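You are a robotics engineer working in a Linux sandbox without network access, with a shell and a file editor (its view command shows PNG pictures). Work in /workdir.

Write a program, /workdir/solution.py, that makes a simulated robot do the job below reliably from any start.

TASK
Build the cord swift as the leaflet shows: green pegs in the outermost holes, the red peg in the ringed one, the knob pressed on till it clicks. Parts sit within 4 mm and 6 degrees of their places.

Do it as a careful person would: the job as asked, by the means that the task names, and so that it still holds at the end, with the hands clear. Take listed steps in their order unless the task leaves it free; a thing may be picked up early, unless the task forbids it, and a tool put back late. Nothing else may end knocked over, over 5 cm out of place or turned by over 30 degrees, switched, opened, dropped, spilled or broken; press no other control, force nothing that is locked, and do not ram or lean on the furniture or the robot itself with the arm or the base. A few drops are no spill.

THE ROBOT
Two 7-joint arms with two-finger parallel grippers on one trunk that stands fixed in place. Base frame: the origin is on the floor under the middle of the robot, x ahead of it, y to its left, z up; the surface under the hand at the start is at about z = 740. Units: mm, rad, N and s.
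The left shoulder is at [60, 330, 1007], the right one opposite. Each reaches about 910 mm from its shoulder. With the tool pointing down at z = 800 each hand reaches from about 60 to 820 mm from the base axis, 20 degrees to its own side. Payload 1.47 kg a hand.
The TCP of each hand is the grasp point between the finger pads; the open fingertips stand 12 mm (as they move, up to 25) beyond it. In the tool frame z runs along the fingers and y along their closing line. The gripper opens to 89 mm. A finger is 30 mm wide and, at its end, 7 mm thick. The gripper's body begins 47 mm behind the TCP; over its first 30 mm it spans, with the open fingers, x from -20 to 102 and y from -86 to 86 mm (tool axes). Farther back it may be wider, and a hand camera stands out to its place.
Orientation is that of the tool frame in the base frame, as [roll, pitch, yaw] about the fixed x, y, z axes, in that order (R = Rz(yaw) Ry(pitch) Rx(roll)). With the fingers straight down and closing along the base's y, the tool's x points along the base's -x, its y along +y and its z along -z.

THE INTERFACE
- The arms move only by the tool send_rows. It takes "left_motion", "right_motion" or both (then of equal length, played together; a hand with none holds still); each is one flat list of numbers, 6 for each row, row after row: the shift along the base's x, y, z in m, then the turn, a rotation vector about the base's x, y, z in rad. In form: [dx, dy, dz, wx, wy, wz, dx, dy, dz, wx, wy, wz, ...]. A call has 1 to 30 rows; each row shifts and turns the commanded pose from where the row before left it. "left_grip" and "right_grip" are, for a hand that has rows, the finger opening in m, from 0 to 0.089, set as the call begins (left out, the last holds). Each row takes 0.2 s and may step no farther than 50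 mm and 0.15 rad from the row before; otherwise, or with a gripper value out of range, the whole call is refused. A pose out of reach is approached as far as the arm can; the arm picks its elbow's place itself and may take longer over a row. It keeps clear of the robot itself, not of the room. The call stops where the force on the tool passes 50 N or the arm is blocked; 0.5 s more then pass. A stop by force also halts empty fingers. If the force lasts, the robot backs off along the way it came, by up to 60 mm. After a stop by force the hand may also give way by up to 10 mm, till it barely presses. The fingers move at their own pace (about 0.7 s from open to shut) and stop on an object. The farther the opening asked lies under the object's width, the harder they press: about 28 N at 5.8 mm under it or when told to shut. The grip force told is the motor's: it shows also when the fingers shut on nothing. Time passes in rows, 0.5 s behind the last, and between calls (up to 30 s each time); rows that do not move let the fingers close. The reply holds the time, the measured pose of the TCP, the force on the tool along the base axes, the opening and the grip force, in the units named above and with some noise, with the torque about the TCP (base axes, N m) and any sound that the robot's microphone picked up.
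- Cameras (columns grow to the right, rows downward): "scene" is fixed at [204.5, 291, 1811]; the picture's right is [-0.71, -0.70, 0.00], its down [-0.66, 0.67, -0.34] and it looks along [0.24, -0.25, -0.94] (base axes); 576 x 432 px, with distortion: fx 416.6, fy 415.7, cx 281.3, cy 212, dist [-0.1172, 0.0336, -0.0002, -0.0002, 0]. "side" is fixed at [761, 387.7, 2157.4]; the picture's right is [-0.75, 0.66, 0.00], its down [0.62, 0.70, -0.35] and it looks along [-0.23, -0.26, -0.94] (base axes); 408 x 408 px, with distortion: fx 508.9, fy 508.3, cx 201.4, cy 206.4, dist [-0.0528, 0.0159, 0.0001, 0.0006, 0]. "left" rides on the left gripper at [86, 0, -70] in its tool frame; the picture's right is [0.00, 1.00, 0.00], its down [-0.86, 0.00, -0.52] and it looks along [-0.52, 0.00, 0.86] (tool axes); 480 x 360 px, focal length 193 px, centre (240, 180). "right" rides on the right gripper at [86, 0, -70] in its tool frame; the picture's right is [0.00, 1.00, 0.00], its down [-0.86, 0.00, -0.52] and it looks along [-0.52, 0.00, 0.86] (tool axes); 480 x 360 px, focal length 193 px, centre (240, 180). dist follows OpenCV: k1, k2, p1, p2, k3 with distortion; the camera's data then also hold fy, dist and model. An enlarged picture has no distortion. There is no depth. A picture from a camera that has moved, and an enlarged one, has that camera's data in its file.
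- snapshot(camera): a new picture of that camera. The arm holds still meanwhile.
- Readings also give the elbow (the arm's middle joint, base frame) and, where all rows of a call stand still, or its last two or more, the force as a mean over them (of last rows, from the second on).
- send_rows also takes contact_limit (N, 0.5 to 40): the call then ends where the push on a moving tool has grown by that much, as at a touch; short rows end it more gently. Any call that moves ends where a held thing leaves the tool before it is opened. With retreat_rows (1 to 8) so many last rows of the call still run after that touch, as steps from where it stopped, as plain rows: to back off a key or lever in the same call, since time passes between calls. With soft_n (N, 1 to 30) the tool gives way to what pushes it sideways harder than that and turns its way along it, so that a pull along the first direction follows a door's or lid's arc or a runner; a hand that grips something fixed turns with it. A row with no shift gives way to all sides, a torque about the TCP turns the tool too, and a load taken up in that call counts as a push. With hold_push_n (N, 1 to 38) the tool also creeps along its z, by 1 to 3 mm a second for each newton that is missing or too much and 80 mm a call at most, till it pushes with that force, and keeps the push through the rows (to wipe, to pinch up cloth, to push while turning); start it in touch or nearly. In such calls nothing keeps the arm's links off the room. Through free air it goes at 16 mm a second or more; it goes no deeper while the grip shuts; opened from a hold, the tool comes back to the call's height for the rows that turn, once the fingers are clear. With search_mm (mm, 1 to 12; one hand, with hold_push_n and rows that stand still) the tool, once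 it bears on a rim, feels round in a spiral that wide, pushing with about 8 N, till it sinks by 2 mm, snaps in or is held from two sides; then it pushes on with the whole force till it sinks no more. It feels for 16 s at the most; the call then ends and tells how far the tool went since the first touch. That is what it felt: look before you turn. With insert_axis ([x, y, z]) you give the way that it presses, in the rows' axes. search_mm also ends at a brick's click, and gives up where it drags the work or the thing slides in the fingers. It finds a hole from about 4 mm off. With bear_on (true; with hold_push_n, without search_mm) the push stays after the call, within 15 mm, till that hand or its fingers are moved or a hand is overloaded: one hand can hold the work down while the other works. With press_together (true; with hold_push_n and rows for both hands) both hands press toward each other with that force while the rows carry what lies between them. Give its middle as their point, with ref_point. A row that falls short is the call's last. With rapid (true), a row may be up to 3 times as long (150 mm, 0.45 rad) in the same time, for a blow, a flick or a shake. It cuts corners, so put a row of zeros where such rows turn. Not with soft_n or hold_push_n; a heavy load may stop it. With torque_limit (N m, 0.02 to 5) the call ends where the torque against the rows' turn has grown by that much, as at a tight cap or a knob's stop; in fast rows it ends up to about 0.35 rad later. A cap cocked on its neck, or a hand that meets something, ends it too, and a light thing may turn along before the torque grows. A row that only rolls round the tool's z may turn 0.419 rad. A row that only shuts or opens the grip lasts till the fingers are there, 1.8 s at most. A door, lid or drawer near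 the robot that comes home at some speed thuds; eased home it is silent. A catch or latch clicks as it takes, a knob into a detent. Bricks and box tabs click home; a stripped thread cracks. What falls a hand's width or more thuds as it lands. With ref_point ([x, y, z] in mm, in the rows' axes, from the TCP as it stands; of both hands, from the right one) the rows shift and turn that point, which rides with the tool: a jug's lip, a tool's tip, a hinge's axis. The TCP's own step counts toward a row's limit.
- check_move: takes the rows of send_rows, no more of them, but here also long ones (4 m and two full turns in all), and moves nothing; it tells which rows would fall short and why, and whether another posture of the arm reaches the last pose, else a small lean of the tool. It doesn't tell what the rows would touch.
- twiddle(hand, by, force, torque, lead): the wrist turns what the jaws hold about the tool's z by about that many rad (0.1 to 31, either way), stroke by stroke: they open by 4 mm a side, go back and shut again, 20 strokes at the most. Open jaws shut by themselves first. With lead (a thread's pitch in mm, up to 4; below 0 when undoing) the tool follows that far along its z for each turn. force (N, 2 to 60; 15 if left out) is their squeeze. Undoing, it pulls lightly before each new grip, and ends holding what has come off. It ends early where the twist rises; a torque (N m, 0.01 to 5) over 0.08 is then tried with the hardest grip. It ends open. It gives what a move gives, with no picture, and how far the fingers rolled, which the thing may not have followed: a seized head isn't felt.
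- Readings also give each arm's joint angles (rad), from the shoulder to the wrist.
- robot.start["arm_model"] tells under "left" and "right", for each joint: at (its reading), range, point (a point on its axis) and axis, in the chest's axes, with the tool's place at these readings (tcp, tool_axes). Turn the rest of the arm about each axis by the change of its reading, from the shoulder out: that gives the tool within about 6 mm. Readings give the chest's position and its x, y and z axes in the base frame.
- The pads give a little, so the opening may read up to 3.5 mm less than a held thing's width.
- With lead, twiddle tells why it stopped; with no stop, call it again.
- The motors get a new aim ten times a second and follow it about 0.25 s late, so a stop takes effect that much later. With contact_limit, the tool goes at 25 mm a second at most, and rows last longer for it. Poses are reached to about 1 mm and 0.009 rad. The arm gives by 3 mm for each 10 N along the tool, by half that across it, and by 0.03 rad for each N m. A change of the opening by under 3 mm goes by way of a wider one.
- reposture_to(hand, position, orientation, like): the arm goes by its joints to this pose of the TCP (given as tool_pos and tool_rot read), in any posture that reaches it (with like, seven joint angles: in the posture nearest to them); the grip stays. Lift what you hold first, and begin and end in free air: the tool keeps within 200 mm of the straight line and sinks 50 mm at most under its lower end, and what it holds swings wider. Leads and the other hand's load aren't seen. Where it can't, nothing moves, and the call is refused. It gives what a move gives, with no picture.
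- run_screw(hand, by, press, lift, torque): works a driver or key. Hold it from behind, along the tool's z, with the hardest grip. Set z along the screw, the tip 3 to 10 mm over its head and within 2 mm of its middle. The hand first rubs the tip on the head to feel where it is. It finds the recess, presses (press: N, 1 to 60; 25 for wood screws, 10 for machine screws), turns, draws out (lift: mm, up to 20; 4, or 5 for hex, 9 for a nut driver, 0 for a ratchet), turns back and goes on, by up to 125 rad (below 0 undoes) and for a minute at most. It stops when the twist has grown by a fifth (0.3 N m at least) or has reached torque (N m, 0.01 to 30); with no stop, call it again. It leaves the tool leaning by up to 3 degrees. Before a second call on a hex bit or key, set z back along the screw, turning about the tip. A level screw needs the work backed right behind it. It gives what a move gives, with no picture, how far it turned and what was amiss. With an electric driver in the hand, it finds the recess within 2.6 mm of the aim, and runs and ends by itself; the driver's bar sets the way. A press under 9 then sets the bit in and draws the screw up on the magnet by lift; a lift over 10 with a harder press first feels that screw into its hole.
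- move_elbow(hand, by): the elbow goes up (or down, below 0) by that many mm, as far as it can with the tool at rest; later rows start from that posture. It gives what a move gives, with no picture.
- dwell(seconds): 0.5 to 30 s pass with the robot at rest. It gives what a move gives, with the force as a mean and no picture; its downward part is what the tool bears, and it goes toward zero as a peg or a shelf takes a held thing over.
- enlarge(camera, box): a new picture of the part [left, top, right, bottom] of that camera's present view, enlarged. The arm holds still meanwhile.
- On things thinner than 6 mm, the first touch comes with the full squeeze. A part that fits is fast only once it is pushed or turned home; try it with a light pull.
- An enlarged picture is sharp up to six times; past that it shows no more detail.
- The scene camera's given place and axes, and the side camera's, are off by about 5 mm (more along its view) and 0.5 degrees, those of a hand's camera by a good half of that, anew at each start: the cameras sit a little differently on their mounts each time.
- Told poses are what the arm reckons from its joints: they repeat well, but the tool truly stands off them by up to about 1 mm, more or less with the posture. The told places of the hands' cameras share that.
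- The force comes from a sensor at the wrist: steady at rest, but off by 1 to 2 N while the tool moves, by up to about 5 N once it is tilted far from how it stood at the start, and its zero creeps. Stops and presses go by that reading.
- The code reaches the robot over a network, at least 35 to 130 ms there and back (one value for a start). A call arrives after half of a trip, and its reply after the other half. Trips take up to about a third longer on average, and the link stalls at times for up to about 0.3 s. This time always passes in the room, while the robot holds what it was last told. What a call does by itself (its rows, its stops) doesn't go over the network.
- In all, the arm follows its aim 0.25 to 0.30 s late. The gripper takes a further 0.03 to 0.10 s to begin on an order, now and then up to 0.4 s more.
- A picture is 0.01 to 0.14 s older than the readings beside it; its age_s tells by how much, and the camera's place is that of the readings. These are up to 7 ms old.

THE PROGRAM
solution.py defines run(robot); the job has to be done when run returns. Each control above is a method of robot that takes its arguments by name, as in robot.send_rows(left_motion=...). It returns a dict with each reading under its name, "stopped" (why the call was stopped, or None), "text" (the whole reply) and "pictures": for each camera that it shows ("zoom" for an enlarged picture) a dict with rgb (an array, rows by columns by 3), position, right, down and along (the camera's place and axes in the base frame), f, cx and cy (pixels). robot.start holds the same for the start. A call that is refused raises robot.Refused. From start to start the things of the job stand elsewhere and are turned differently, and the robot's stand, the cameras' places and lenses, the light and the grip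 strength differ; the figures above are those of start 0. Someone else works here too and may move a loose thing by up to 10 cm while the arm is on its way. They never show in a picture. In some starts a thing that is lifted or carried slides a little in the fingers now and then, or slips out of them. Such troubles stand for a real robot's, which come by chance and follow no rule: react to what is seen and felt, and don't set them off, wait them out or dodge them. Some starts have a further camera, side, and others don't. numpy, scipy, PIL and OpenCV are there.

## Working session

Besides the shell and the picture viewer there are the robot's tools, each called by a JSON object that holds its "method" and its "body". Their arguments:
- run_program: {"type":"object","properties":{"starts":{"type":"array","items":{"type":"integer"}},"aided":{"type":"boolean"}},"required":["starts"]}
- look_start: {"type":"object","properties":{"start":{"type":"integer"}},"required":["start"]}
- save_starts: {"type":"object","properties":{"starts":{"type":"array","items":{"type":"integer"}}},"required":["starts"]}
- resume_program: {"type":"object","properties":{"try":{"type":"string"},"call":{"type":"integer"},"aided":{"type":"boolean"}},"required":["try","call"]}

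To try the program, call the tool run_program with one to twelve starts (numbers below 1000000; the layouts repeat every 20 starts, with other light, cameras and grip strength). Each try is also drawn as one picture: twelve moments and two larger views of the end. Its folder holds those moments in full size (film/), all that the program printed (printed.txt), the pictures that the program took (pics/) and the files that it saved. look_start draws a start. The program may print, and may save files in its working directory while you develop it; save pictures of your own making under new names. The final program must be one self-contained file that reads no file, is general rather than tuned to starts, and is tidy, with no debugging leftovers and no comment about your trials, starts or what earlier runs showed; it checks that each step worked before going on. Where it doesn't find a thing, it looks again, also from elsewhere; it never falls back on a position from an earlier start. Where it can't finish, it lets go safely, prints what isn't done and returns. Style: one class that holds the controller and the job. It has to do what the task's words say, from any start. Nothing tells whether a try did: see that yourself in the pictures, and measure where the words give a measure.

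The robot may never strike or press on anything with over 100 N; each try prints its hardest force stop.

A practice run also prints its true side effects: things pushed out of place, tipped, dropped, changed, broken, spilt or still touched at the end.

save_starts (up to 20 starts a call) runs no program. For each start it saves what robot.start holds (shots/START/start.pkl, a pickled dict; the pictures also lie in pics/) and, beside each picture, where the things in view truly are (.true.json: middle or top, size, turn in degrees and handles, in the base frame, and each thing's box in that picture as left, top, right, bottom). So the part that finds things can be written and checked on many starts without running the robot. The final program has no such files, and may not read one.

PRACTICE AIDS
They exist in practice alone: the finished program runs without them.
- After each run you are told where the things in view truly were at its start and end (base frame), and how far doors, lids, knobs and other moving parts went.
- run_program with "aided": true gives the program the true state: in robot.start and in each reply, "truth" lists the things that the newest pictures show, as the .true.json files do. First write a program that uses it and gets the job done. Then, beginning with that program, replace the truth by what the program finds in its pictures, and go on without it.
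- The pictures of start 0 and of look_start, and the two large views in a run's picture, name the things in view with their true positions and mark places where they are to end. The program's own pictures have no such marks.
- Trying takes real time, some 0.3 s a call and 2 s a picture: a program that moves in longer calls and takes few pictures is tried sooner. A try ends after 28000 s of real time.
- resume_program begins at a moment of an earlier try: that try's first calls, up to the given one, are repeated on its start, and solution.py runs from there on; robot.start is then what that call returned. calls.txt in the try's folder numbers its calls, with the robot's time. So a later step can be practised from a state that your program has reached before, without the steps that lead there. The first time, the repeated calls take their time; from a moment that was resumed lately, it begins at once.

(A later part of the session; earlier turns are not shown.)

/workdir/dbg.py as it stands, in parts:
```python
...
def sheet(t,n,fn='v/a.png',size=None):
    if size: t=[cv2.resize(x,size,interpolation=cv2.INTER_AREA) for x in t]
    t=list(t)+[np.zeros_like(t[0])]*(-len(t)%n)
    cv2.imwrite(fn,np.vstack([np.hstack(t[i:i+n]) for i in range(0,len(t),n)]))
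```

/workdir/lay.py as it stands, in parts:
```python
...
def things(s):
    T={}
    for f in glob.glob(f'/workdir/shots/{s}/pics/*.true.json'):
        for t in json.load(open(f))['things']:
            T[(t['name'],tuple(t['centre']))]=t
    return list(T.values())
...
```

```bash
cd /workdir && cat dbg.py cal3.py lay.py col.py && cat solution.py && ls runs shots | head -80
```

```text
import pickle,cv2,numpy as np
from types import SimpleNamespace
from scipy.spatial.transform import Rotation
def told(p):
    T=np.eye(4); R=np.c_[p['right'],p['down'],p['along']]; T[:3,:3]=Rotation.from_matrix(R).as_matrix(); T[:3,3]=p['position']; return T
def mkview(p,fix=np.eye(4),off=.5):
    return SimpleNamespace(rgb=p['rgb'].astype('f4'),pose=told(p)@fix,f=p['f'],centre=np.array([p['cx'],p['cy']])-off,maps={})
def tool(st,h):
    T=np.eye(4);T[:3,3]=st[h+'_tool_pos']; T[:3,:3]=Rotation.from_euler('xyz',st[h+'_tool_rot']).as_matrix(); return T
def draw(G,view,shape,pose,covers=(),k=1,im=None,gamma=.7):
    if im is None:
        im=cv2.resize((255*(view.rgb[:,:,::-1]/255)**gamma).astype('u1'),None,fx=k,fy=k,interpolation=cv2.INTER_CUBIC)
    P,n,rim=G.outline(view,shape,pose,covers)
    if len(P):
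        for u in G.project(view,G.apply(pose,P))[0]:
            cv2.circle(im,tuple(np.round(((u+.5)*k-.5)*8).astype(int)),6,(255,0,255),-1,cv2.LINE_AA,3)
    return im
def sheet(t,n,fn='v/a.png',size=None):
    if size: t=[cv2.resize(x,size,interpolation=cv2.INTER_AREA) for x in t]
    t=list(t)+[np.zeros_like(t[0])]*(-len(t)%n)
    cv2.imwrite(fn,np.vstack([np.hstack(t[i:i+n]) for i in range(0,len(t),n)]))
import geo as G, sys,glob
from geo import *; from dbg import *
def slab(half,y0,y1,tip,r):
    a=np.linspace(0,np.pi/2,5)
    xz=[(half-r+r*np.cos(t),tip-r+r*np.sin(t)) for t in a]+[(half,-28)]
    return np.array([(s*x,y,z) for x,z in xz for s in(1,-1) for y in(y0,y1)])
def fingers(p):
    return SimpleNamespace(solids=[slab(*q)*[1,s,1] for s in(1,-1) for q in((p[0],44.35,46.3,p[1],p[2]),(p[3],p[4],p[5],p[6],p[7]),(p[8],51,p[9],p[10],p[11]))],holes=[],edge='dark')
p0=np.array([14.,10.3,1.,16.3,46.3,51.4,11.4,3.2,8.2,57.3,2,3.]);p=p0.copy()
fix9=pickle.load(open('fix9.pkl','rb'))
cams=[]
for f in ['runs/009_start1/log.pkl']+sorted(glob.glob('runs/008*/log.pkl')):
    L=pickle.load(open(f,'rb'))
    for h in('left','right'):
        E=[e for e in L if e['tag'] in('f0','f1') and e['hand']==h][:2]
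        cams.append(dict(E=E,h=h,f=f,anchor='009' in f,off=np.eye(4)))
def setup(c):
    V=[mkview(e['pic'],fix9[c['h']] if c['anchor'] else np.eye(4)) for e in c['E']]; T=tool(c['E'][0]['state'],c['h'])
    cov=[[q for _,q in hulls(v,[box((-20,20),(s*36,s*64),(-60,-22)) for s in(1,-1)],T)] for v in V]
    return V,T,cov
for c in cams:
    V,T,cov=setup(c)
    B=T@frame((86,0,-70))@frame(turn=(0,-.8,0))@frame((0,0,100))
    Q,q=fit_outline(fingers(p),T,B,[3,3,3,.005,.005,.005],V,cov); print(round(q,2),end=' ')
    c['off']=inv(T)@Q
n=len(p)
for win in (5,4,3,3,2,2):
    J=[];r=[];w=[]
    for k,c in enumerate(cams):
        V,T,cov=setup(c); T=T@c['off']
        for v,cv in zip(V,cov):
            l=sight(v,fingers(p),T,T,cv); sh,st=nearest_edges(l,win)
            def dist(p):
                d=[]
                for _,poly in hulls(v,fingers(p).solids,T):
                    e=np.roll(poly,-1,0)-poly;nn=np.c_[e[:,1],-e[:,0]]/(np.linalg.norm(e,axis=1)[:,None]+1e-9); d.append((l.uv@nn.T-(poly*nn).sum(1)).max(1))
                return np.min(d,0)
            j=np.zeros((len(sh),n+6*len(cams))); d0=dist(p); j[:,:n]=np.array([-(dist(p+.05*e)-d0)/.05 for e in np.eye(n)]).T; j[:,n+6*k:n+6*k+6]=l.J
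            J.append(j);r.append(sh);w.append(st)
    J=np.vstack(J);r=np.concatenate(r);w=np.concatenate(w);x=np.zeros(J.shape[1])
    pr=np.r_[np.full(n,5.),np.concatenate([[100]*3+[1/.002**2]*3 if c['anchor'] else [.1]*3+[1/.006**2]*3 for c in cams])]
    d=np.r_[p0-p,np.concatenate([-np.r_[c['off'][:3,3],Rotation.from_matrix(c['off'][:3,:3]).as_rotvec()] for c in cams])]
    for _ in range(8):
        ww=w/(1+((r-J@x)/(win/3))**2)**2; x=np.linalg.solve(J.T@(J*ww[:,None])+np.diag(pr),J.T@(ww*r)+pr*d)
    p+=x[:n]
    for k,c in enumerate(cams): c['off']=c['off']@frame(x[n+6*k:n+6*k+3],x[n+6*k+3:n+6*k+6])
    print(p.round(2),np.sqrt(np.average((r-J@x)**2,weights=ww)).round(3))
A=np.array([np.r_[c['off'][:3,3],np.degrees(Rotation.from_matrix(c['off'][:3,:3]).as_rotvec())] for c in cams])
print(A.round(2));print(A[2:].mean(0),A[2:].std(0))
t=[]
for c in cams[:8:2]:
    V,T,cov=setup(c); t.append(draw(G,V[0],fingers(p),T@c['off'],cov[0],k=1))
sheet(t,4)
import json,glob,pickle,numpy as np,cv2
def things(s):
    T={}
    for f in glob.glob(f'/workdir/shots/{s}/pics/*.true.json'):
        for t in json.load(open(f))['things']:
            T[(t['name'],tuple(t['centre']))]=t
    return list(T.values())
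if __name__=='__main__':
    tiles=[]
    col={'pale swift foot':(120,190,230),'dark swift foot':(40,60,110),'pale swift arm':(150,220,250),'dark swift arm':(60,60,170),'white spacer':(200,200,200),'long green peg':(0,160,0),'short red peg':(0,0,255),'brass collar':(0,140,200),'steel axle':(90,90,90),'yellow ball knob':(0,220,255),'cord swift leaflet':(255,200,200),'peg block':(100,150,180)}
    for s in range(20):
        im=np.full((330,400,3),255,np.uint8)
        def P(x,y): return (int(200-y*0.28),int(320-x*0.28))
        for sy in (330,-330):
            cv2.circle(im,P(60,sy),int(760*.28),(220,220,220),1); cv2.circle(im,P(60,sy),4,(0,0,0),-1)
        T=[t for t in things(s) if 'size' in t]
        T.sort(key=lambda t:-t['size'][0]*t['size'][1])
        for t in T:
            a=np.radians(t['yaw']);c=t['centre'];L,W=t['size'][:2]
            pts=[P(c[0]+i*L/2*np.cos(a)-j*W/2*np.sin(a),c[1]+i*L/2*np.sin(a)+j*W/2*np.cos(a)) for i,j in((1,1),(1,-1),(-1,-1),(-1,1))]
            cv2.fillPoly(im,[np.array(pts)],col.get(t['name'],(255,0,255)))
            if t['name'] not in col: print(s,t)
        cv2.putText(im,str(s),(5,20),0,.7,(0,0,0),2)
        cv2.rectangle(im,(0,0),(399,329),(0,0,0),1)
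        tiles.append(im)
        st=pickle.load(open(f'/workdir/shots/{s}/start.pkl','rb'))
        print(s,len(T),list(st['pictures']),st['pictures']['scene']['position'],st['pictures']['scene']['rgb'].shape, set((t['name'][:10],tuple(t['size']),t['foot_top_z'][0],t['tilt']) for t in T)-set((t['name'][:10],tuple(t['size']),t['foot_top_z'][0],t['tilt']) for t in things(0)))
    cv2.imwrite('v/lay.png',np.vstack([np.hstack(tiles[i*4:i*4+4]) for i in range(5)]))
import geo as G,glob,json
from geo import *; from dbg import *; from lay import things
D={}
def add(s,p):
    v=mkview(p); rgb=v.rgb+4
    blue=(rgb[...,2]-rgb[...,0])/(rgb[...,2]+rgb[...,0])
    m=blue>max(.06,np.percentile(blue,92)*.6)
    if m.mean()<.05: return
    ref=np.median(rgb[m],0)
    def f(c): l=np.log(c/ref); return np.c_[l[:,0]-l[:,2],l[:,0]-l[:,1],l.mean(1)]
    D.setdefault('table',[]).append(f(rgb[m][::400])); D.setdefault('ref',[]).append(np.log(ref[None]/128)@np.array([[1,0,-1],[1,-1,0],[1/3]*3]).T)
    for t in things(s):
        if 'size' not in t or 'batt' in t['name']: continue
        n=t['name'];T=frame((*t['centre'][:2],t['foot_top_z'][1]),(0,0,np.radians(t['yaw'])))
        if 'foot' in n: X=[(x,0,0) for x in(-100,-60,60,100)]
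        elif 'arm' in n: X=[(x,0,0) for x in(-100,-45,45,100)]
        elif 'spacer' in n: X=[(15,0,0),(-15,0,0),(0,15,0)]
        elif 'collar' in n: X=[(10,0,0),(-10,0,0),(0,10,0),(0,-10,0)]
        elif 'knob' in n: X=[(0,0,-16),(6,0,-16),(-6,0,-16)]
        elif 'block' in n: X=[(x,y,0) for x in(-135,135) for y in(-14,14)]
        elif 'peg' in n: X=[(0,0,-12)]
        elif 'leaf' in n: X=[(x,-85,-250) for x in(-195,-60,195)]
        else: continue
        uv=project(v,apply(T,X))[0].round().astype(int); uv=uv[(uv[:,0]>20)&(uv[:,0]<460)&(uv[:,1]>0)&(uv[:,1]<205)]
        if len(uv): D.setdefault(n,[]).append(f(rgb[uv[:,1],uv[:,0]]))
for s in range(20):
    st=pickle.load(open(f'shots/{s}/start.pkl','rb'))
    for h in('left','right'): add(s,st['pictures'][h])
for fn in glob.glob('runs/008*/log.pkl'):
    for e in pickle.load(open(fn,'rb')):
        if e['tag'][0]=='s': add(int(fn.split('start')[1].split('/')[0]),e['pic'])
for n,a in D.items():
    a=np.vstack(a); print(f'{n:20s}',len(a),*[np.percentile(a[:,k],[2,10,50,90,98]).round(2) for k in range(3)])
import numpy as np, cv2, pickle
from scipy.spatial.transform import Rotation
SHOULDER = {"left": np.array([60.0, 330.0, 1007.0]), "right": np.array([60.0, -330.0, 1007.0])}
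SIDE = {"left": 1, "right": -1}
def wrap(a): return (a + np.pi) % (2 * np.pi) - np.pi
def frame(p=(0,0,0), turn=(0,0,0)):
    T=np.eye(4); T[:3,:3]=Rotation.from_rotvec(turn).as_matrix(); T[:3,3]=p; return T
def tool_pose(p,yaw,tilt=0.0):
    return frame(p,(0,0,yaw))@frame(turn=(0,-tilt,0))@np.diag([1.,-1,-1,1])
def tool_yaw(T): return np.arctan2(T[0,1],-T[1,1])
def bearing(h,p): return np.arctan2(p[1]-SHOULDER[h][1],p[0]-SHOULDER[h][0])
class C:
    def __init__(s,robot):
        s.robot=robot; s.state=robot.start; s.aim={h:s.tool(h) for h in SIDE}; s.log=[]
    def tool(s,h):
        T=frame(s.state[h+'_tool_pos']); T[:3,:3]=Rotation.from_euler('xyz',s.state[h+'_tool_rot']).as_matrix(); return T
    def line(s,h,A,B,step=40):
        q7=SIDE[h]*s.state[h+'_joint angles'][6]
        a,b=bearing(h,A[:3,3]),bearing(h,B[:3,3])
        ya=a+q7+wrap(tool_yaw(A)-a-q7); yb=b+wrap(tool_yaw(B)-b)
        RA=Rotation.from_matrix((frame(turn=(0,0,-ya))@A)[:3,:3]); RB=Rotation.from_matrix((frame(turn=(0,0,-yb))@B)[:3,:3])
        w=(RB*RA.inv()).as_rotvec()
        n=int(max(np.linalg.norm(B[:3,3]-A[:3,3])/step,np.hypot(yb-ya,np.linalg.norm(w))/.14))+1
        out=[]
        for t in np.arange(1,n+1)/n:
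            T=frame(A[:3,3]*(1-t)+B[:3,3]*t,(0,0,ya+(yb-ya)*t))
            T[:3,:3]=T[:3,:3]@(Rotation.from_rotvec(w*t)*RA).as_matrix(); out.append(T)
        return out
    def go(s,h,B,grip=None,step=40,still=0,**k):
        path=s.line(h,s.aim[h],B,step)+[B]*still
        for i in range(0,len(path),30):
            rows=[];A=s.aim[h]
            for T in path[i:i+30]:
                rows+=list((T[:3,3]-A[:3,3])/1000)+list(Rotation.from_matrix(T[:3,:3]@A[:3,:3].T).as_rotvec());A=T
            kw={h+'_motion':[float(x) for x in rows]}
            if grip is not None: kw[h+'_grip']=grip/1000
            s.state=s.robot.send_rows(**kw,**k); s.aim[h]=A
            M=s.tool(h)
            if s.state['stopped'] or np.linalg.norm(M[:3,3]-A[:3,3])>4:
                print('SHORT',h,s.state['stopped'],M[:3,3],A[:3,3],s.state[h+'_joint angles']); s.aim[h]=M; return False
        return True
    def snap(s,h,tag,box=None):
        pic=s.robot.snapshot(camera=h)['pictures'][h] if box is None else s.robot.enlarge(camera=h,box=box)['pictures']['zoom']
        s.log.append(dict(tag=tag,hand=h,pic=pic,state={k:v for k,v in s.state.items() if k not in('pictures','text')}))
    def home(s,h):
        T=s.aim[h]; p=T[:3,3]; b=bearing(h,p); S=SHOULDER[h]
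        if abs(p[1])>400:
            s.go(h,frame([-50*np.cos(b),-50*np.sin(b),20])@T)
            T=s.aim[h]; B=frame(S)@frame(turn=(0,0,-b))@frame(-S)@T; B[0,3]=370
            s.go(h,B)
        s.go(h,tool_pose([370,SIDE[h]*290,1100],0,.2))
        e=s.state[h+'_elbow']
        s.state=s.robot.move_elbow(hand=h,by=60)
        print(h,e,s.state[h+'_elbow'],s.state[h+'_joint angles'],s.tool(h)[:3,3]-s.aim[h][:3,3])
def run(robot):
    c=C(robot)
    def pr(t,h):
        s=c.state; print(t,s[h+'_tool_pos'],s[h+'_width'],s[h+'_gripper_force'],s[h+'_ft_force'],s['stopped'],[l for l in s['text'].split('\n') if 'sound' in l or 'heard' in l])
    for h in SIDE: c.go(h,tool_pose([500,SIDE[h]*300,1060],0,0))
    for h,P in (('left',[598,224]),('right',[600,60])):
        b=bearing(h,P)
        c.go(h,tool_pose(P+[900],b,0))
        for z,ys in ((820,(-2,-1,0,1,2)),(900,(1.6,0,-1.6))):
            for y in ys:
                c.go(h,tool_pose(P+[z],b+y,0),still=2); c.snap(h,'cal')
                if y==0: c.snap(h,'f0',[80,190,200,280]); c.snap(h,'f1',[280,190,400,280])
        c.go(h,tool_pose([520,SIDE[h]*200,900],0,.4)); c.snap(h,'cal')
        c.go(h,tool_pose([500,SIDE[h]*300,1060],0,0))
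    sc=robot.start['pictures']['scene']
    def zoom(P,size,tag):
        v=np.array(P)-sc['position']; z=v@sc['along']
        u=sc['cx']+sc['f']*(v@sc['right'])/z; w=sc['cy']+sc['f']*(v@sc['down'])/z
        l=int(np.clip(u-size/2,0,576-size)); t=int(np.clip(w-size*3/8,0,432-size*.75))
        z=robot.enlarge(camera='scene',box=[l,t,l+size,int(t+size*.75)])['pictures']['zoom']
        c.log.append(dict(tag=tag,pic=z,hand='scene',state={k:v for k,v in c.state.items() if k not in('pictures','text')}))
    h='right'
    for name,P,top,w,L in (('green',[484,-255],858,14,110),('red',[576,-283],808,14,60),('axle',[714,-326],835,10,87),('knob',[627,53],767,32,27)):
        yaw=-.3 if name!='knob' else .6; tilt=.3 if name in('axle','green') else 0
        z=top+(2 if name!='knob' else 1)
        if name=='red': z=top+8
        c.go(h,tool_pose(P+[960],yaw,tilt),grip=w+16)
        c.go(h,tool_pose(P+[z+45],yaw,tilt)); c.snap(h,name+'_pre'); c.snap(h,name+'_pre',[140,70,340,220])
        c.go(h,tool_pose(P+[z],yaw,tilt),step=10); c.go(h,c.aim[h],grip=0,still=5); pr(name,h)
        c.go(h,tool_pose(P+[990],yaw,tilt),step=15); pr(name,h)
        c.snap(h,name+'_held'); c.snap(h,name+'_held',[140,120,340,270])
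        c.go(h,tool_pose([450,-250,1040 if name!='knob' else 1000],.9,tilt)); pr(name,h)
        zoom([450,-250,1040-L/2 if name!='knob' else 990],150 if name!='knob' else 96,name+'_side')
        c.go(h,tool_pose(P+[990],yaw,tilt))
        c.go(h,tool_pose(P+[z+25],yaw,tilt),step=20)
        c.go(h,tool_pose(P+[z-3],yaw,tilt),step=2,contact_limit=5); pr(name,h)
        c.go(h,c.aim[h],grip=w+16,still=4)
        c.go(h,tool_pose(P+[960],yaw,tilt))
    pickle.dump(c.log,open('log.pkl','wb'))
runs:
002_start1
003_start0
004_start0
005_start0
006_start1
007_start1
008_start0
008_start13
008_start16
008_start19
008_start5
008_start6
008_start7
008_start8
009_start1

shots:
0
1
10
11
12
13
14
15
16
17
18
19
2
3
4
5
6
7
8
9
```

View /workdir/v/lay.png

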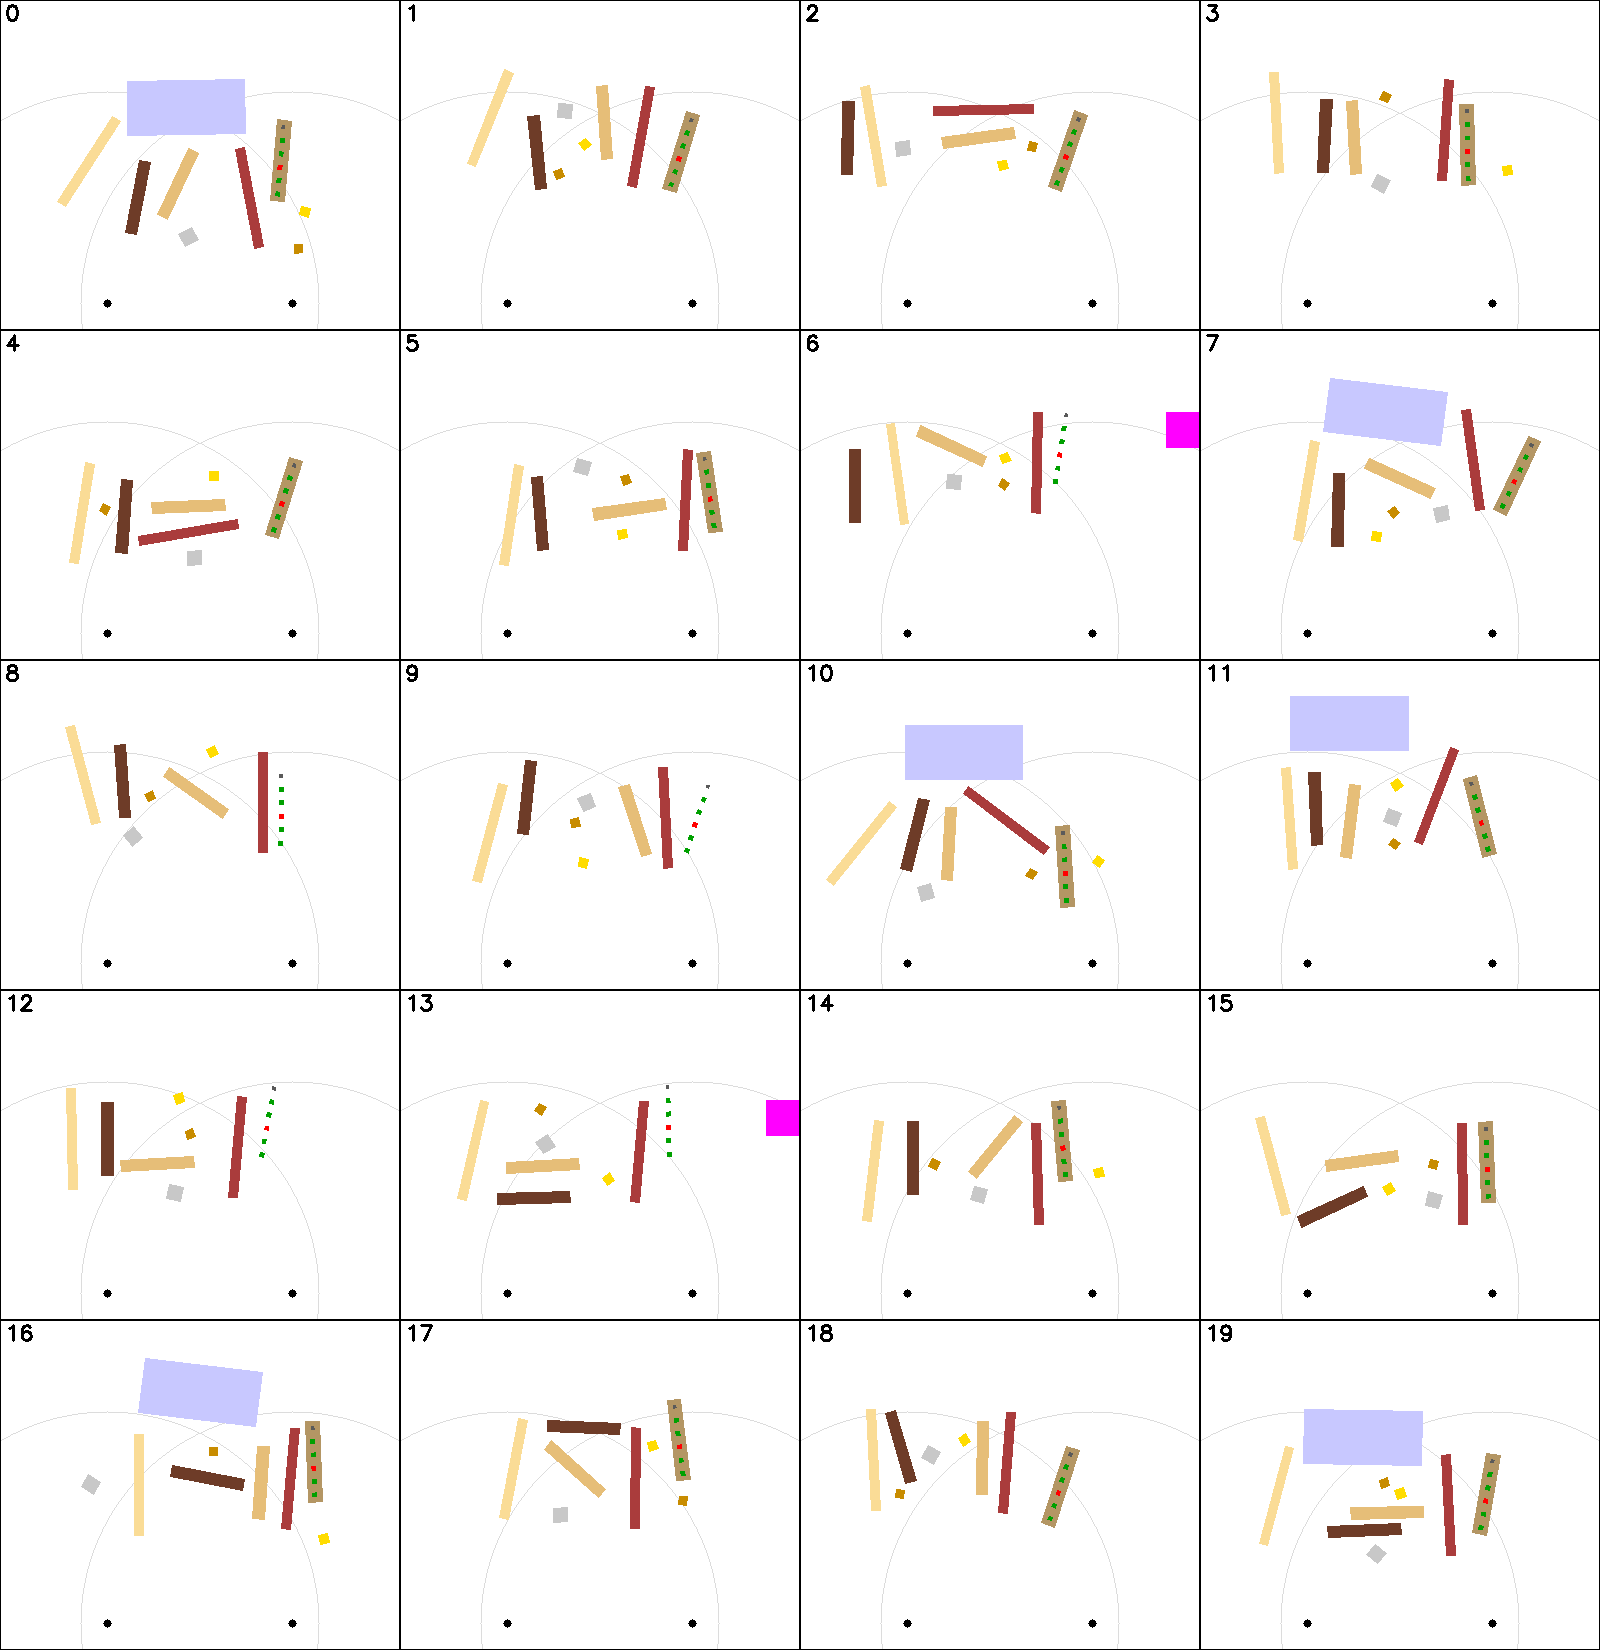

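```bash
cd /workdir && python -c "
from lay import things
import json
for t in things(0): print(json.dumps(t))
import pickle
st=pickle.load(open('shots/0/start.pkl','rb'))
print(st.keys()); print(st['arm_model'])
"; cat runs/009_start1/printed.txt; ls runs/009_start1
```

```text
{"name": "pale swift foot", "centre": [485.0, 78.0, 754.0], "size": [260.0, 40.0, 28.0], "yaw": 155.0, "tilt": 0, "foot_top_z": [740.0, 768.0], "box": [195, 60, 271, 195]}
{"name": "dark swift foot", "centre": [437.0, 223.0, 754.0], "size": [260.0, 40.0, 28.0], "yaw": -11.0, "tilt": 0, "foot_top_z": [740.0, 768.0], "box": [275, 14, 358, 178]}
{"name": "white spacer", "centre": [296.0, 41.0, 750.0], "size": [50.0, 50.0, 20.0], "yaw": 30.0, "tilt": 0, "foot_top_z": [740.0, 760.0], "box": [177, 0, 214, 31]}
{"name": "pale swift arm", "centre": [566.0, 397.0, 750.0], "size": [360.0, 32.0, 20.0], "yaw": -33.0, "tilt": 0, "foot_top_z": [740.0, 760.0], "box": [311, 92, 475, 227]}
{"name": "dark swift arm", "centre": [435.0, -177.0, 750.0], "size": [360.0, 32.0, 20.0], "yaw": 11.0, "tilt": 0, "foot_top_z": [740.0, 760.0], "box": [2, 0, 140, 195]}
{"name": "long green peg", "centre": [450.0, -278.0, 803.0], "size": [14.0, 14.0, 110.0], "yaw": -95.0, "tilt": 0, "foot_top_z": [748.0, 858.0], "box": [0, 117, 27, 132]}
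{"name": "long green peg", "centre": [498.0, -282.0, 803.0], "size": [14.0, 14.0, 110.0], "yaw": -95.0, "tilt": 0, "foot_top_z": [748.0, 858.0], "box": [0, 144, 39, 166]}
{"name": "long green peg", "centre": [593.0, -290.0, 803.0], "size": [14.0, 14.0, 110.0], "yaw": -95.0, "tilt": 0, "foot_top_z": [748.0, 858.0], "box": [12, 186, 60, 220]}
{"name": "long green peg", "centre": [641.0, -294.0, 803.0], "size": [14.0, 14.0, 110.0], "yaw": -95.0, "tilt": 0, "foot_top_z": [748.0, 858.0], "box": [25, 204, 68, 239]}
{"name": "short red peg", "centre": [545.0, -286.0, 778.0], "size": [14.0, 14.0, 60.0], "yaw": -95.0, "tilt": 0, "foot_top_z": [748.0, 808.0], "box": [25, 166, 50, 181]}
{"name": "brass collar", "centre": [254.0, -352.0, 745.0], "size": [30.0, 30.0, 10.0], "yaw": -178.0, "tilt": 0, "foot_top_z": [740.0, 750.0]}
{"name": "steel axle", "centre": [689.0, -298.0, 792.0], "size": [10.0, 10.0, 87.0], "yaw": -95.0, "tilt": 0, "foot_top_z": [748.0, 835.0], "box": [48, 220, 75, 246]}
{"name": "yellow ball knob", "centre": [387.0, -375.0, 754.0], "size": [32.0, 32.0, 27.0], "yaw": 74.0, "tilt": 0, "foot_top_z": [740.0, 767.0]}
{"name": "cord swift leaflet", "centre": [759.0, 49.0, 873.0], "size": [420.0, 193.0, 265.0], "yaw": -89.0, "tilt": 0, "foot_top_z": [740.0, 1005.0], "box": [115, 205, 326, 333]}
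{"name": "peg block", "centre": [569.0, -288.0, 754.0], "size": [288.0, 50.0, 28.0], "yaw": -5.0, "tilt": 0, "foot_top_z": [740.0, 768.0], "box": [1, 102, 94, 230]}
dict_keys(['stopped', 'text', 'clock', 'left_tool_pos', 'left_tool_rot', 'left_ft_force', 'left_wrist_torque', 'left_width', 'left_gripper_force', 'left_joint angles', 'left_elbow', 'right_tool_pos', 'right_tool_rot', 'right_ft_force', 'right_wrist_torque', 'right_width', 'right_gripper_force', 'right_joint angles', 'right_elbow', 'chest position', 'chest axes', 'pictures', 'arm_model'])
{'left': {'at': [0.47997, -0.09285, 0.04311, 1.93033, 0.00419, 1.30428, -2.62009], 'range': [[-3.05433, 3.05433], [-2.02458, 2.05949], [-3.05433, 3.05433], [-0.05236, 3.15905], [-3.05433, 3.05433], [-1.65806, 3.10669], [-3.05433, 3.05433]], 'point': [[60.0, 330.0, 0.0], [60.0, 330.0, 0.0], [35.9, 342.6, 291.7], [81.2, 316.4, 296.6], [385.1, 141.3, 281.1], [385.1, 141.3, 281.1], [451.0, 103.4, 184.1]], 'axis': [[0.0, 0.0, -1.0], [0.4618, 0.887, 0.0], [0.0823, -0.0429, -0.9957], [0.4994, 0.8664, 0.004], [-0.8363, 0.4808, 0.2635], [0.4984, 0.8669, -0.0001], [0.0002, 0.0, 1.0]], 'slides': [False, False, False, False, False, False, False], 'tcp': [451.0, 103.4, 34.3], 'tool_axes': [[-1.0, 0.0002, 0.0002], [0.0002, 1.0, 0.0], [-0.0002, 0.0, -1.0]]}, 'right': {'at': [1.30062, -0.75154, -0.70354, 2.11272, -0.46094, 1.63852, -2.4295], 'range': [[-3.05433, 3.05433], [-2.02458, 2.05949], [-3.05433, 3.05433], [-0.05236, 3.15905], [-3.05433, 3.05433], [-1.65806, 3.10669], [-3.05433, 3.05433]], 'point': [[60.0, -330.0, 0.0], [60.0, -330.0, 0.0], [6.6, -522.8, 214.1], [47.1, -503.7, 241.4], [324.7, -309.7, 334.5], [324.7, -309.7, 334.5], [382.5, -260.1, 237.6]], 'axis': [[0.0, 0.0, 1.0], [-0.9637, 0.2669, 0.0], [-0.1822, -0.658, 0.7306], [-0.6088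, 0.659, 0.4417], [0.7555, 0.6515, 0.0693], [-0.653, 0.7574, -0.0023], [0.0028, -0.0007, -1.0]], 'slides': [False, False, False, False, False, False, False], 'tcp': [382.9, -260.2, 87.8], 'tool_axes': [[-1.0, 0.0006, -0.0028], [0.0006, 1.0, -0.0007], [0.0028, -0.0007, -1.0]]}}
green [484.9, -256.0, 861.7] 13.9 23.9 [0.0, 0.2, -0.6] None []
green [484.5, -255.8, 990.9] 13.9 24.4 [0.1, 0.2, -0.7] None []
green [450.7, -250.7, 1041.9] 13.9 23.3 [-0.3, 0.1, -0.5] None []
SHORT right stopped in row 15 (right hand): the force on the tool changed by as much as was asked; the commanded pose now lies on the row's line, as far along as the tool got [ 485.  -255.8  861.6] [ 484. -255.  857.] [1.084, -0.143, -0.899, 2.555, -0.574, 0.469, 0.963]
green [485.0, -255.8, 861.6] 13.9 23.9 [0.5, 0.0, 0.3] stopped in row 15 (right hand): the force on the tool changed by as much as was asked; the commanded pose now lies on the row's line, as far along as the tool got []
red [576.1, -283.5, 815.9] 13.9 24.6 [0.0, 0.0, -0.7] None []
red [575.6, -283.5, 990.2] 13.9 23.8 [0.1, 0.1, -0.7] None []
red [449.8, -249.5, 1040.2] 13.9 24.1 [-0.3, 0.2, -0.4] None []
SHORT right stopped in row 15 (right hand): the force on the tool changed by as much as was asked; the commanded pose now lies on the row's line, as far along as the tool got [ 576.6 -282.9  815.5] [ 576. -283.  813.] [0.911, 0.555, -0.892, 2.004, 0.576, 0.852, -0.002]
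red [576.6, -282.9, 815.5] 13.9 24.6 [-0.1, 0.0, -0.1] stopped in row 15 (right hand): the force on the tool changed by as much as was asked; the commanded pose now lies on the row's line, as far along as the tool got []
axle [713.5, -326.2, 836.8] 9.9 24.2 [-0.2, 0.1, -0.8] None []
axle [713.5, -326.0, 990.0] 9.9 24.0 [0.2, 0.0, -1.5] None []
axle [449.2, -251.0, 1039.6] 9.9 23.6 [-0.6, 0.7, -0.9] None []
axle [713.8, -326.4, 836.9] 9.9 24.0 [-0.7, 0.2, 3.3] None []
knob [626.8, 52.9, 767.1] 31.3 23.6 [-0.2, -0.2, -0.5] None []
knob [625.1, 52.5, 988.4] 31.3 23.9 [-0.1, 0.1, -0.5] None []
knob [448.9, -250.7, 998.7] 31.3 24.0 [0.1, -0.3, -0.8] None []
knob [626.8, 53.2, 766.4] 31.3 23.9 [-2.0, -1.3, 3.9] None []
calls.txt
film
film.png
log.pkl
pics
printed.txt
solution.py
```

```bash
cd /workdir && ls -la v/ && python -c "
import pickle,cv2,numpy as np
from dbg import *
t=[]
for s in (5,8,16):
    L=pickle.load(open(f'runs/008_start{s}/log.pkl','rb'))
    t+=[e['pic']['rgb'][:,:,::-1] for e in L if e['tag'][0]=='s']
sheet(t,6,size=(320,240))
"
```

```text
total 17420
drwxr-xr-x 2 agent agent    4096 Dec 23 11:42 .
drwxr-xr-x 7 agent agent    4096 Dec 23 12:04 ..
-rw-r--r-- 1 agent agent  870032 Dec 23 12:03 a.png
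-rw-r--r-- 1 agent agent 3585942 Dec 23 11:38 all_left.png
-rw-r--r-- 1 agent agent 3290736 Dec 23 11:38 all_right.png
-rw-r--r-- 1 agent agent 3505224 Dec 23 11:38 all_scene.png
-rw-r--r-- 1 agent agent 3460889 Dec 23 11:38 all_side.png
-rw-r--r-- 1 agent agent  921359 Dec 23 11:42 b.png
-rw-r--r-- 1 agent agent  164083 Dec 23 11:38 lay.png
-rw-r--r-- 1 agent agent 2016421 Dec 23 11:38 leaf.png
```

View /workdir/v/a.png

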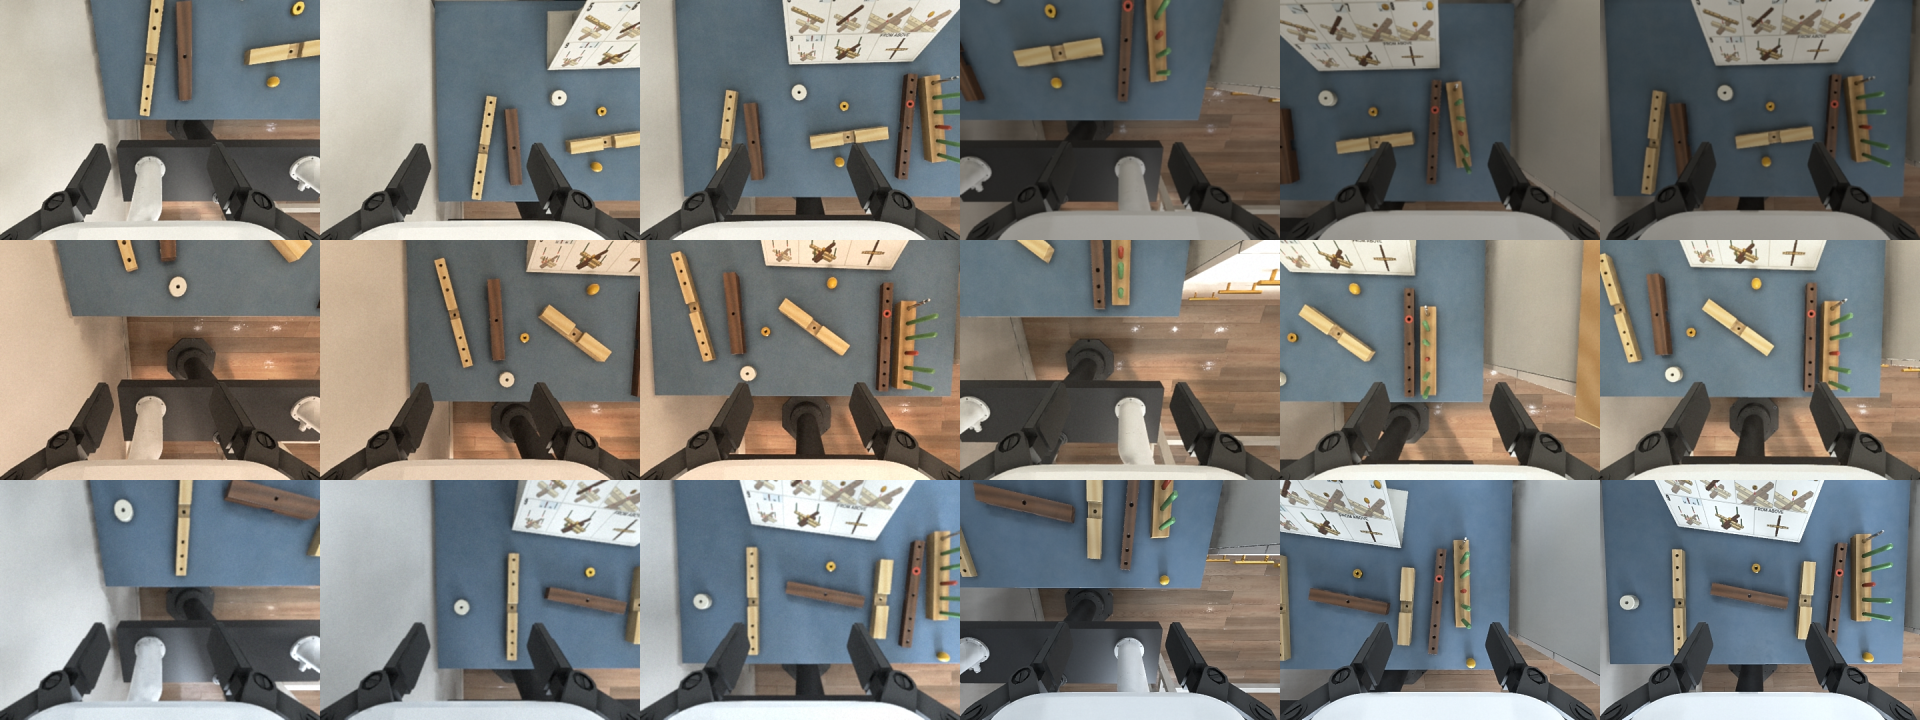

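View /workdir/v/leaf.png

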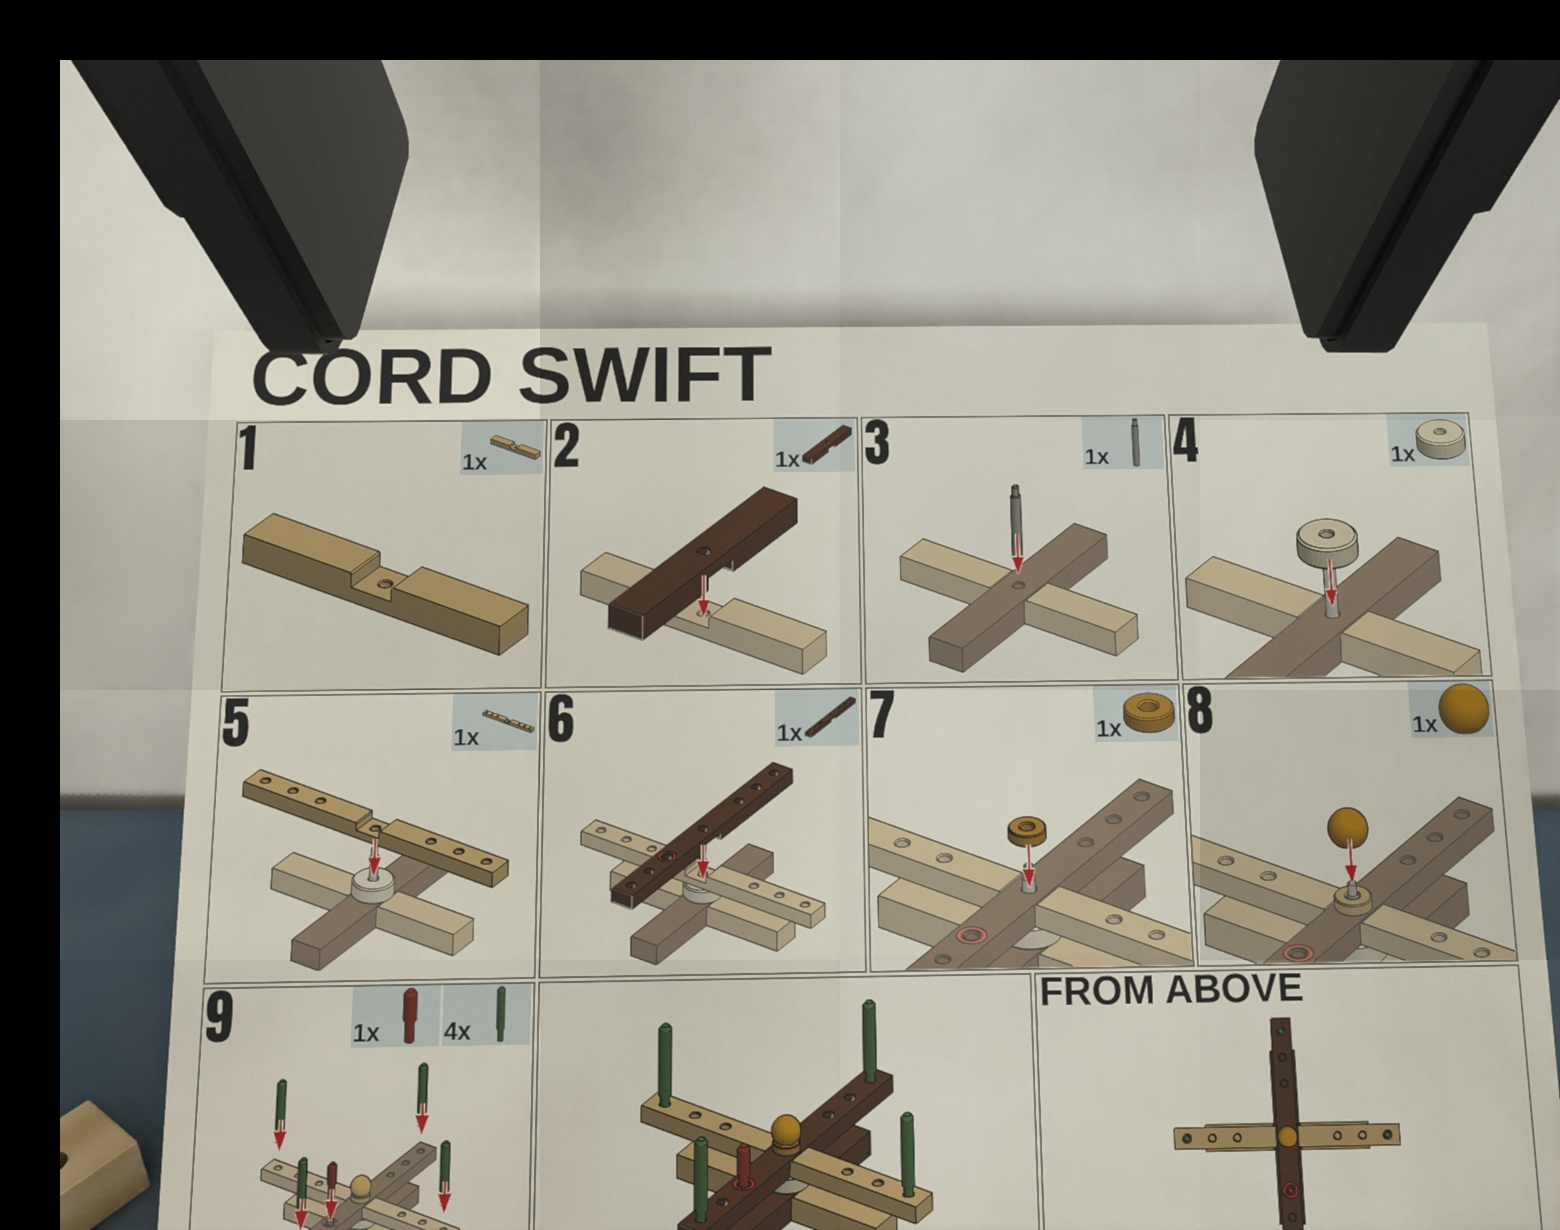

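```bash
cd /workdir && python -c "
import pickle,numpy as np
np.set_printoptions(precision=2,suppress=True,linewidth=200)
for s in range(20):
    st=pickle.load(open(f'shots/{s}/start.pkl','rb'))
    print(s,*[f\"{np.round(st[h+'_tool_pos']).astype(int)} {st[h+'_tool_rot'][2]:.2f} {np.round(st[h+'_joint angles'],1)} e{np.round(st[h+'_elbow']).astype(int)}\" for h in ('left','right')])
p=st['pictures']['left']; print({k:v for k,v in p.items() if k!='rgb'})
"; cat runs/008_start7/printed.txt; head -20 runs/009_start1/calls.txt | cut -c1-200
```

```text
0 [ 451  103 1041] -3.14 [ 0.5 -0.1  0.   1.9  0.   1.3 -2.6] e[  81  316 1304] [ 383 -260 1095] -3.14 [ 1.3 -0.8 -0.7  2.1 -0.5  1.6 -2.4] e[  47 -504 1248]
1 [ 432  166 1032] -3.14 [ 0.7 -0.3 -0.2  2.1 -0.1  1.3 -2.7] e[  50  355 1303] [ 436 -155 1040] 3.14 [ 1.4 -0.4 -0.9  2.1 -0.3  1.3 -2.5] e[  91 -407 1293]
2 [ 416  202 1026] -3.14 [ 0.7 -0.4 -0.3  2.2 -0.1  1.3 -2.7] e[  27  375 1299] [ 367 -135 1087] -3.14 [ 1.  -0.4 -0.4  2.1 -0.2  1.5 -2.4] e[  39 -405 1294]
3 [ 431  170 1058] -3.14 [ 0.7 -0.3 -0.2  2.  -0.1  1.4 -2.7] e[  48  357 1303] [ 428 -178 1012] -3.14 [ 1.4 -0.5 -0.9  2.2 -0.4  1.3 -2.4] e[  86 -434 1285]
4 [ 414  206 1053] -3.14 [ 0.7 -0.4 -0.3  2.1 -0.1  1.4 -2.7] e[  23  377 1299] [ 424 -184 1036] 3.14 [ 1.4 -0.5 -0.9  2.1 -0.4  1.4 -2.4] e[  83 -441 1282]
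5 [ 385   72 1061] 3.14 [ 0.7 -0.2 -0.   2.  -0.   1.4 -2.5] e[  52  339 1304] [ 406 -348 1066] -3.14 [-1.1 -0.7  0.7  2.2  0.4  1.5  2.7] e[  17 -179 1260]
6 [ 412  211 1024] 3.14 [ 0.7 -0.4 -0.3  2.2 -0.1  1.3 -2.7] e[  21  379 1298] [ 460 -656 1003] 3.14 [-0.6  0.1 -0.1  1.8  0.   1.2  2.5] e[ 132 -386 1290]
7 [ 442  137 1007] -3.14 [ 0.7 -0.2 -0.2  2.1 -0.   1.2 -2.6] e[  69  337 1304] [ 543 -249  998] -3.14 [-1.2  0.5  1.6  1.9 -0.5  1.3 -2.6] e[ 163 -441 1263]
8 [445 129 992] 3.14 [ 0.8 -0.1 -0.3  2.1 -0.   1.2 -2.6] e[  76  333 1304] [ 341 -616 1050] -3.14 [-0.9 -0.3  0.1  2.1  0.   1.3  2.3] e[  50 -303 1303]
9 [ 451  101 1046] 3.14 [ 0.5 -0.1  0.   1.9  0.   1.3 -2.6] e[  83  316 1303] [ 310 -643 1003] 3.14 [-0.7 -0.3 -0.2  2.2 -0.   1.2  2.3] e[  37 -320 1304]
10 [ 426  180 1026] -3.14 [ 0.7 -0.3 -0.3  2.2 -0.1  1.3 -2.7] e[  42  362 1302] [ 436 -155 1002] 3.14 [ 1.5 -0.3 -0.9  2.1 -0.3  1.2 -2.5] e[  93 -404 1294]
11 [ 584  290 1011] -3.14 [ 2.1 -0.6 -1.7  1.7 -0.6  1.4 -2.7] e[ 187  448 1249] [ 445 -126 1039] 3.14 [ 0.8 -0.2 -0.3  2.  -0.   1.3 -2.6] e[  75 -337 1304]
12 [ 425  184 1048] -3.14 [ 1.1 -0.4 -0.6  2.1 -0.2  1.3 -2.6] e[  56  400 1296] [ 379 -572 1080] -3.14 [-0.8 -0.3  0.2  2.   0.   1.4  2.5] e[  48 -304 1303]
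13 [ 440  264 1027] 3.14 [ 1.3 -0.6 -0.9  2.2 -0.4  1.4 -2.6] e[  62  462 1274] [ 379 -572 1112] -3.14 [-0.8 -0.3  0.1  1.9  0.   1.5  2.5] e[  49 -307 1304]
14 [ 442  139 1026] -3.14 [ 0.7 -0.2 -0.2  2.1 -0.   1.3 -2.6] e[  66  340 1304] [ 421 -194 1062] 3.14 [ 1.4 -0.5 -0.8  2.1 -0.4  1.4 -2.4] e[  81 -451 1278]
15 [ 408  217 1094] -3.14 [ 0.9 -0.4 -0.5  2.  -0.2  1.5 -2.6] e[  31  409 1293] [ 517 -220  986] 3.14 [-1.3  0.4  1.7  2.  -0.5  1.2 -2.6] e[ 146 -427 1275]
16 [ 494  -28 1054] 3.14 [ 0.6  0.3  0.2  1.4 -0.1  1.4 -2.4] e[ 171  251 1271] [ 458 -448 1052] 3.14 [-1.4 -0.4  1.   2.   0.3  1.4  2.6] e[  90 -232 1287]
17 [ 436  154 1058] 3.14 [ 0.7 -0.2 -0.2  2.  -0.1  1.4 -2.7] e[  56  349 1304] [ 391 -249 1056] 3.14 [ 1.3 -0.7 -0.8  2.2 -0.5  1.5 -2.4] e[  50 -499 1252]
18 [446 277 987] -3.14 [ 1.3 -0.6 -1.   2.2 -0.5  1.3 -2.6] e[  70  477 1266] [ 443 -134 1036] -3.14 [ 1.  -0.2 -0.4  2.  -0.1  1.3 -2.6] e[  74 -349 1304]
19 [ 441  139 1009] -3.14 [ 0.7 -0.2 -0.2  2.1 -0.   1.2 -2.6] e[  67  339 1304] [ 408 -218 1033] -3.14 [ 1.4 -0.6 -0.8  2.2 -0.4  1.4 -2.4] e[  69 -479 1265]
{'position': array([ 355.1,  139.4, 1079. ]), 'right': array([-0.,  1., -0.]), 'down': array([0.86, 0.  , 0.52]), 'along': array([ 0.52, -0.  , -0.86]), 'f': 193.4, 'cx': 240.0, 'cy': 180.0, 'age_s': 0.046}
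SHORT left stopped in row 16 (left hand): the arm was blocked; the commanded pose is now the measured one [ 406.5  217.3 1057.7] [ 370.  290. 1100.] [0.375, -0.447, -0.098, 2.227, 0.058, 1.295, -0.974]
left [-12.2, 364.0, 1294.0] [-12.2, 364.0, 1294.0] [0.375, -0.447, -0.098, 2.227, 0.058, 1.295, -0.974] [0.1 0.  0.1]
right [-58.1, -462.0, 1245.9] [-69.0, -439.8, 1251.9] [-2.527, 0.773, 2.847, 2.323, -0.283, 1.384, 0.41] [ 0.5 -0.3 -0.3]
1 5.2 s send_rows
2 10.4 s send_rows
3 12.3 s send_rows
4 16.3 s send_rows
5 16.4 s snapshot
6 19.0 s send_rows
7 19.0 s snapshot
8 21.6 s send_rows
9 21.7 s snapshot
10 21.8 s enlarge
11 21.8 s enlarge
12 24.4 s send_rows
13 24.5 s snapshot
14 27.1 s send_rows
15 27.1 s snapshot
16 28.7 s send_rows
17 28.8 s snapshot
18 32.1 s send_rows
19 32.2 s snapshot
20 32.2 s enlarge
```

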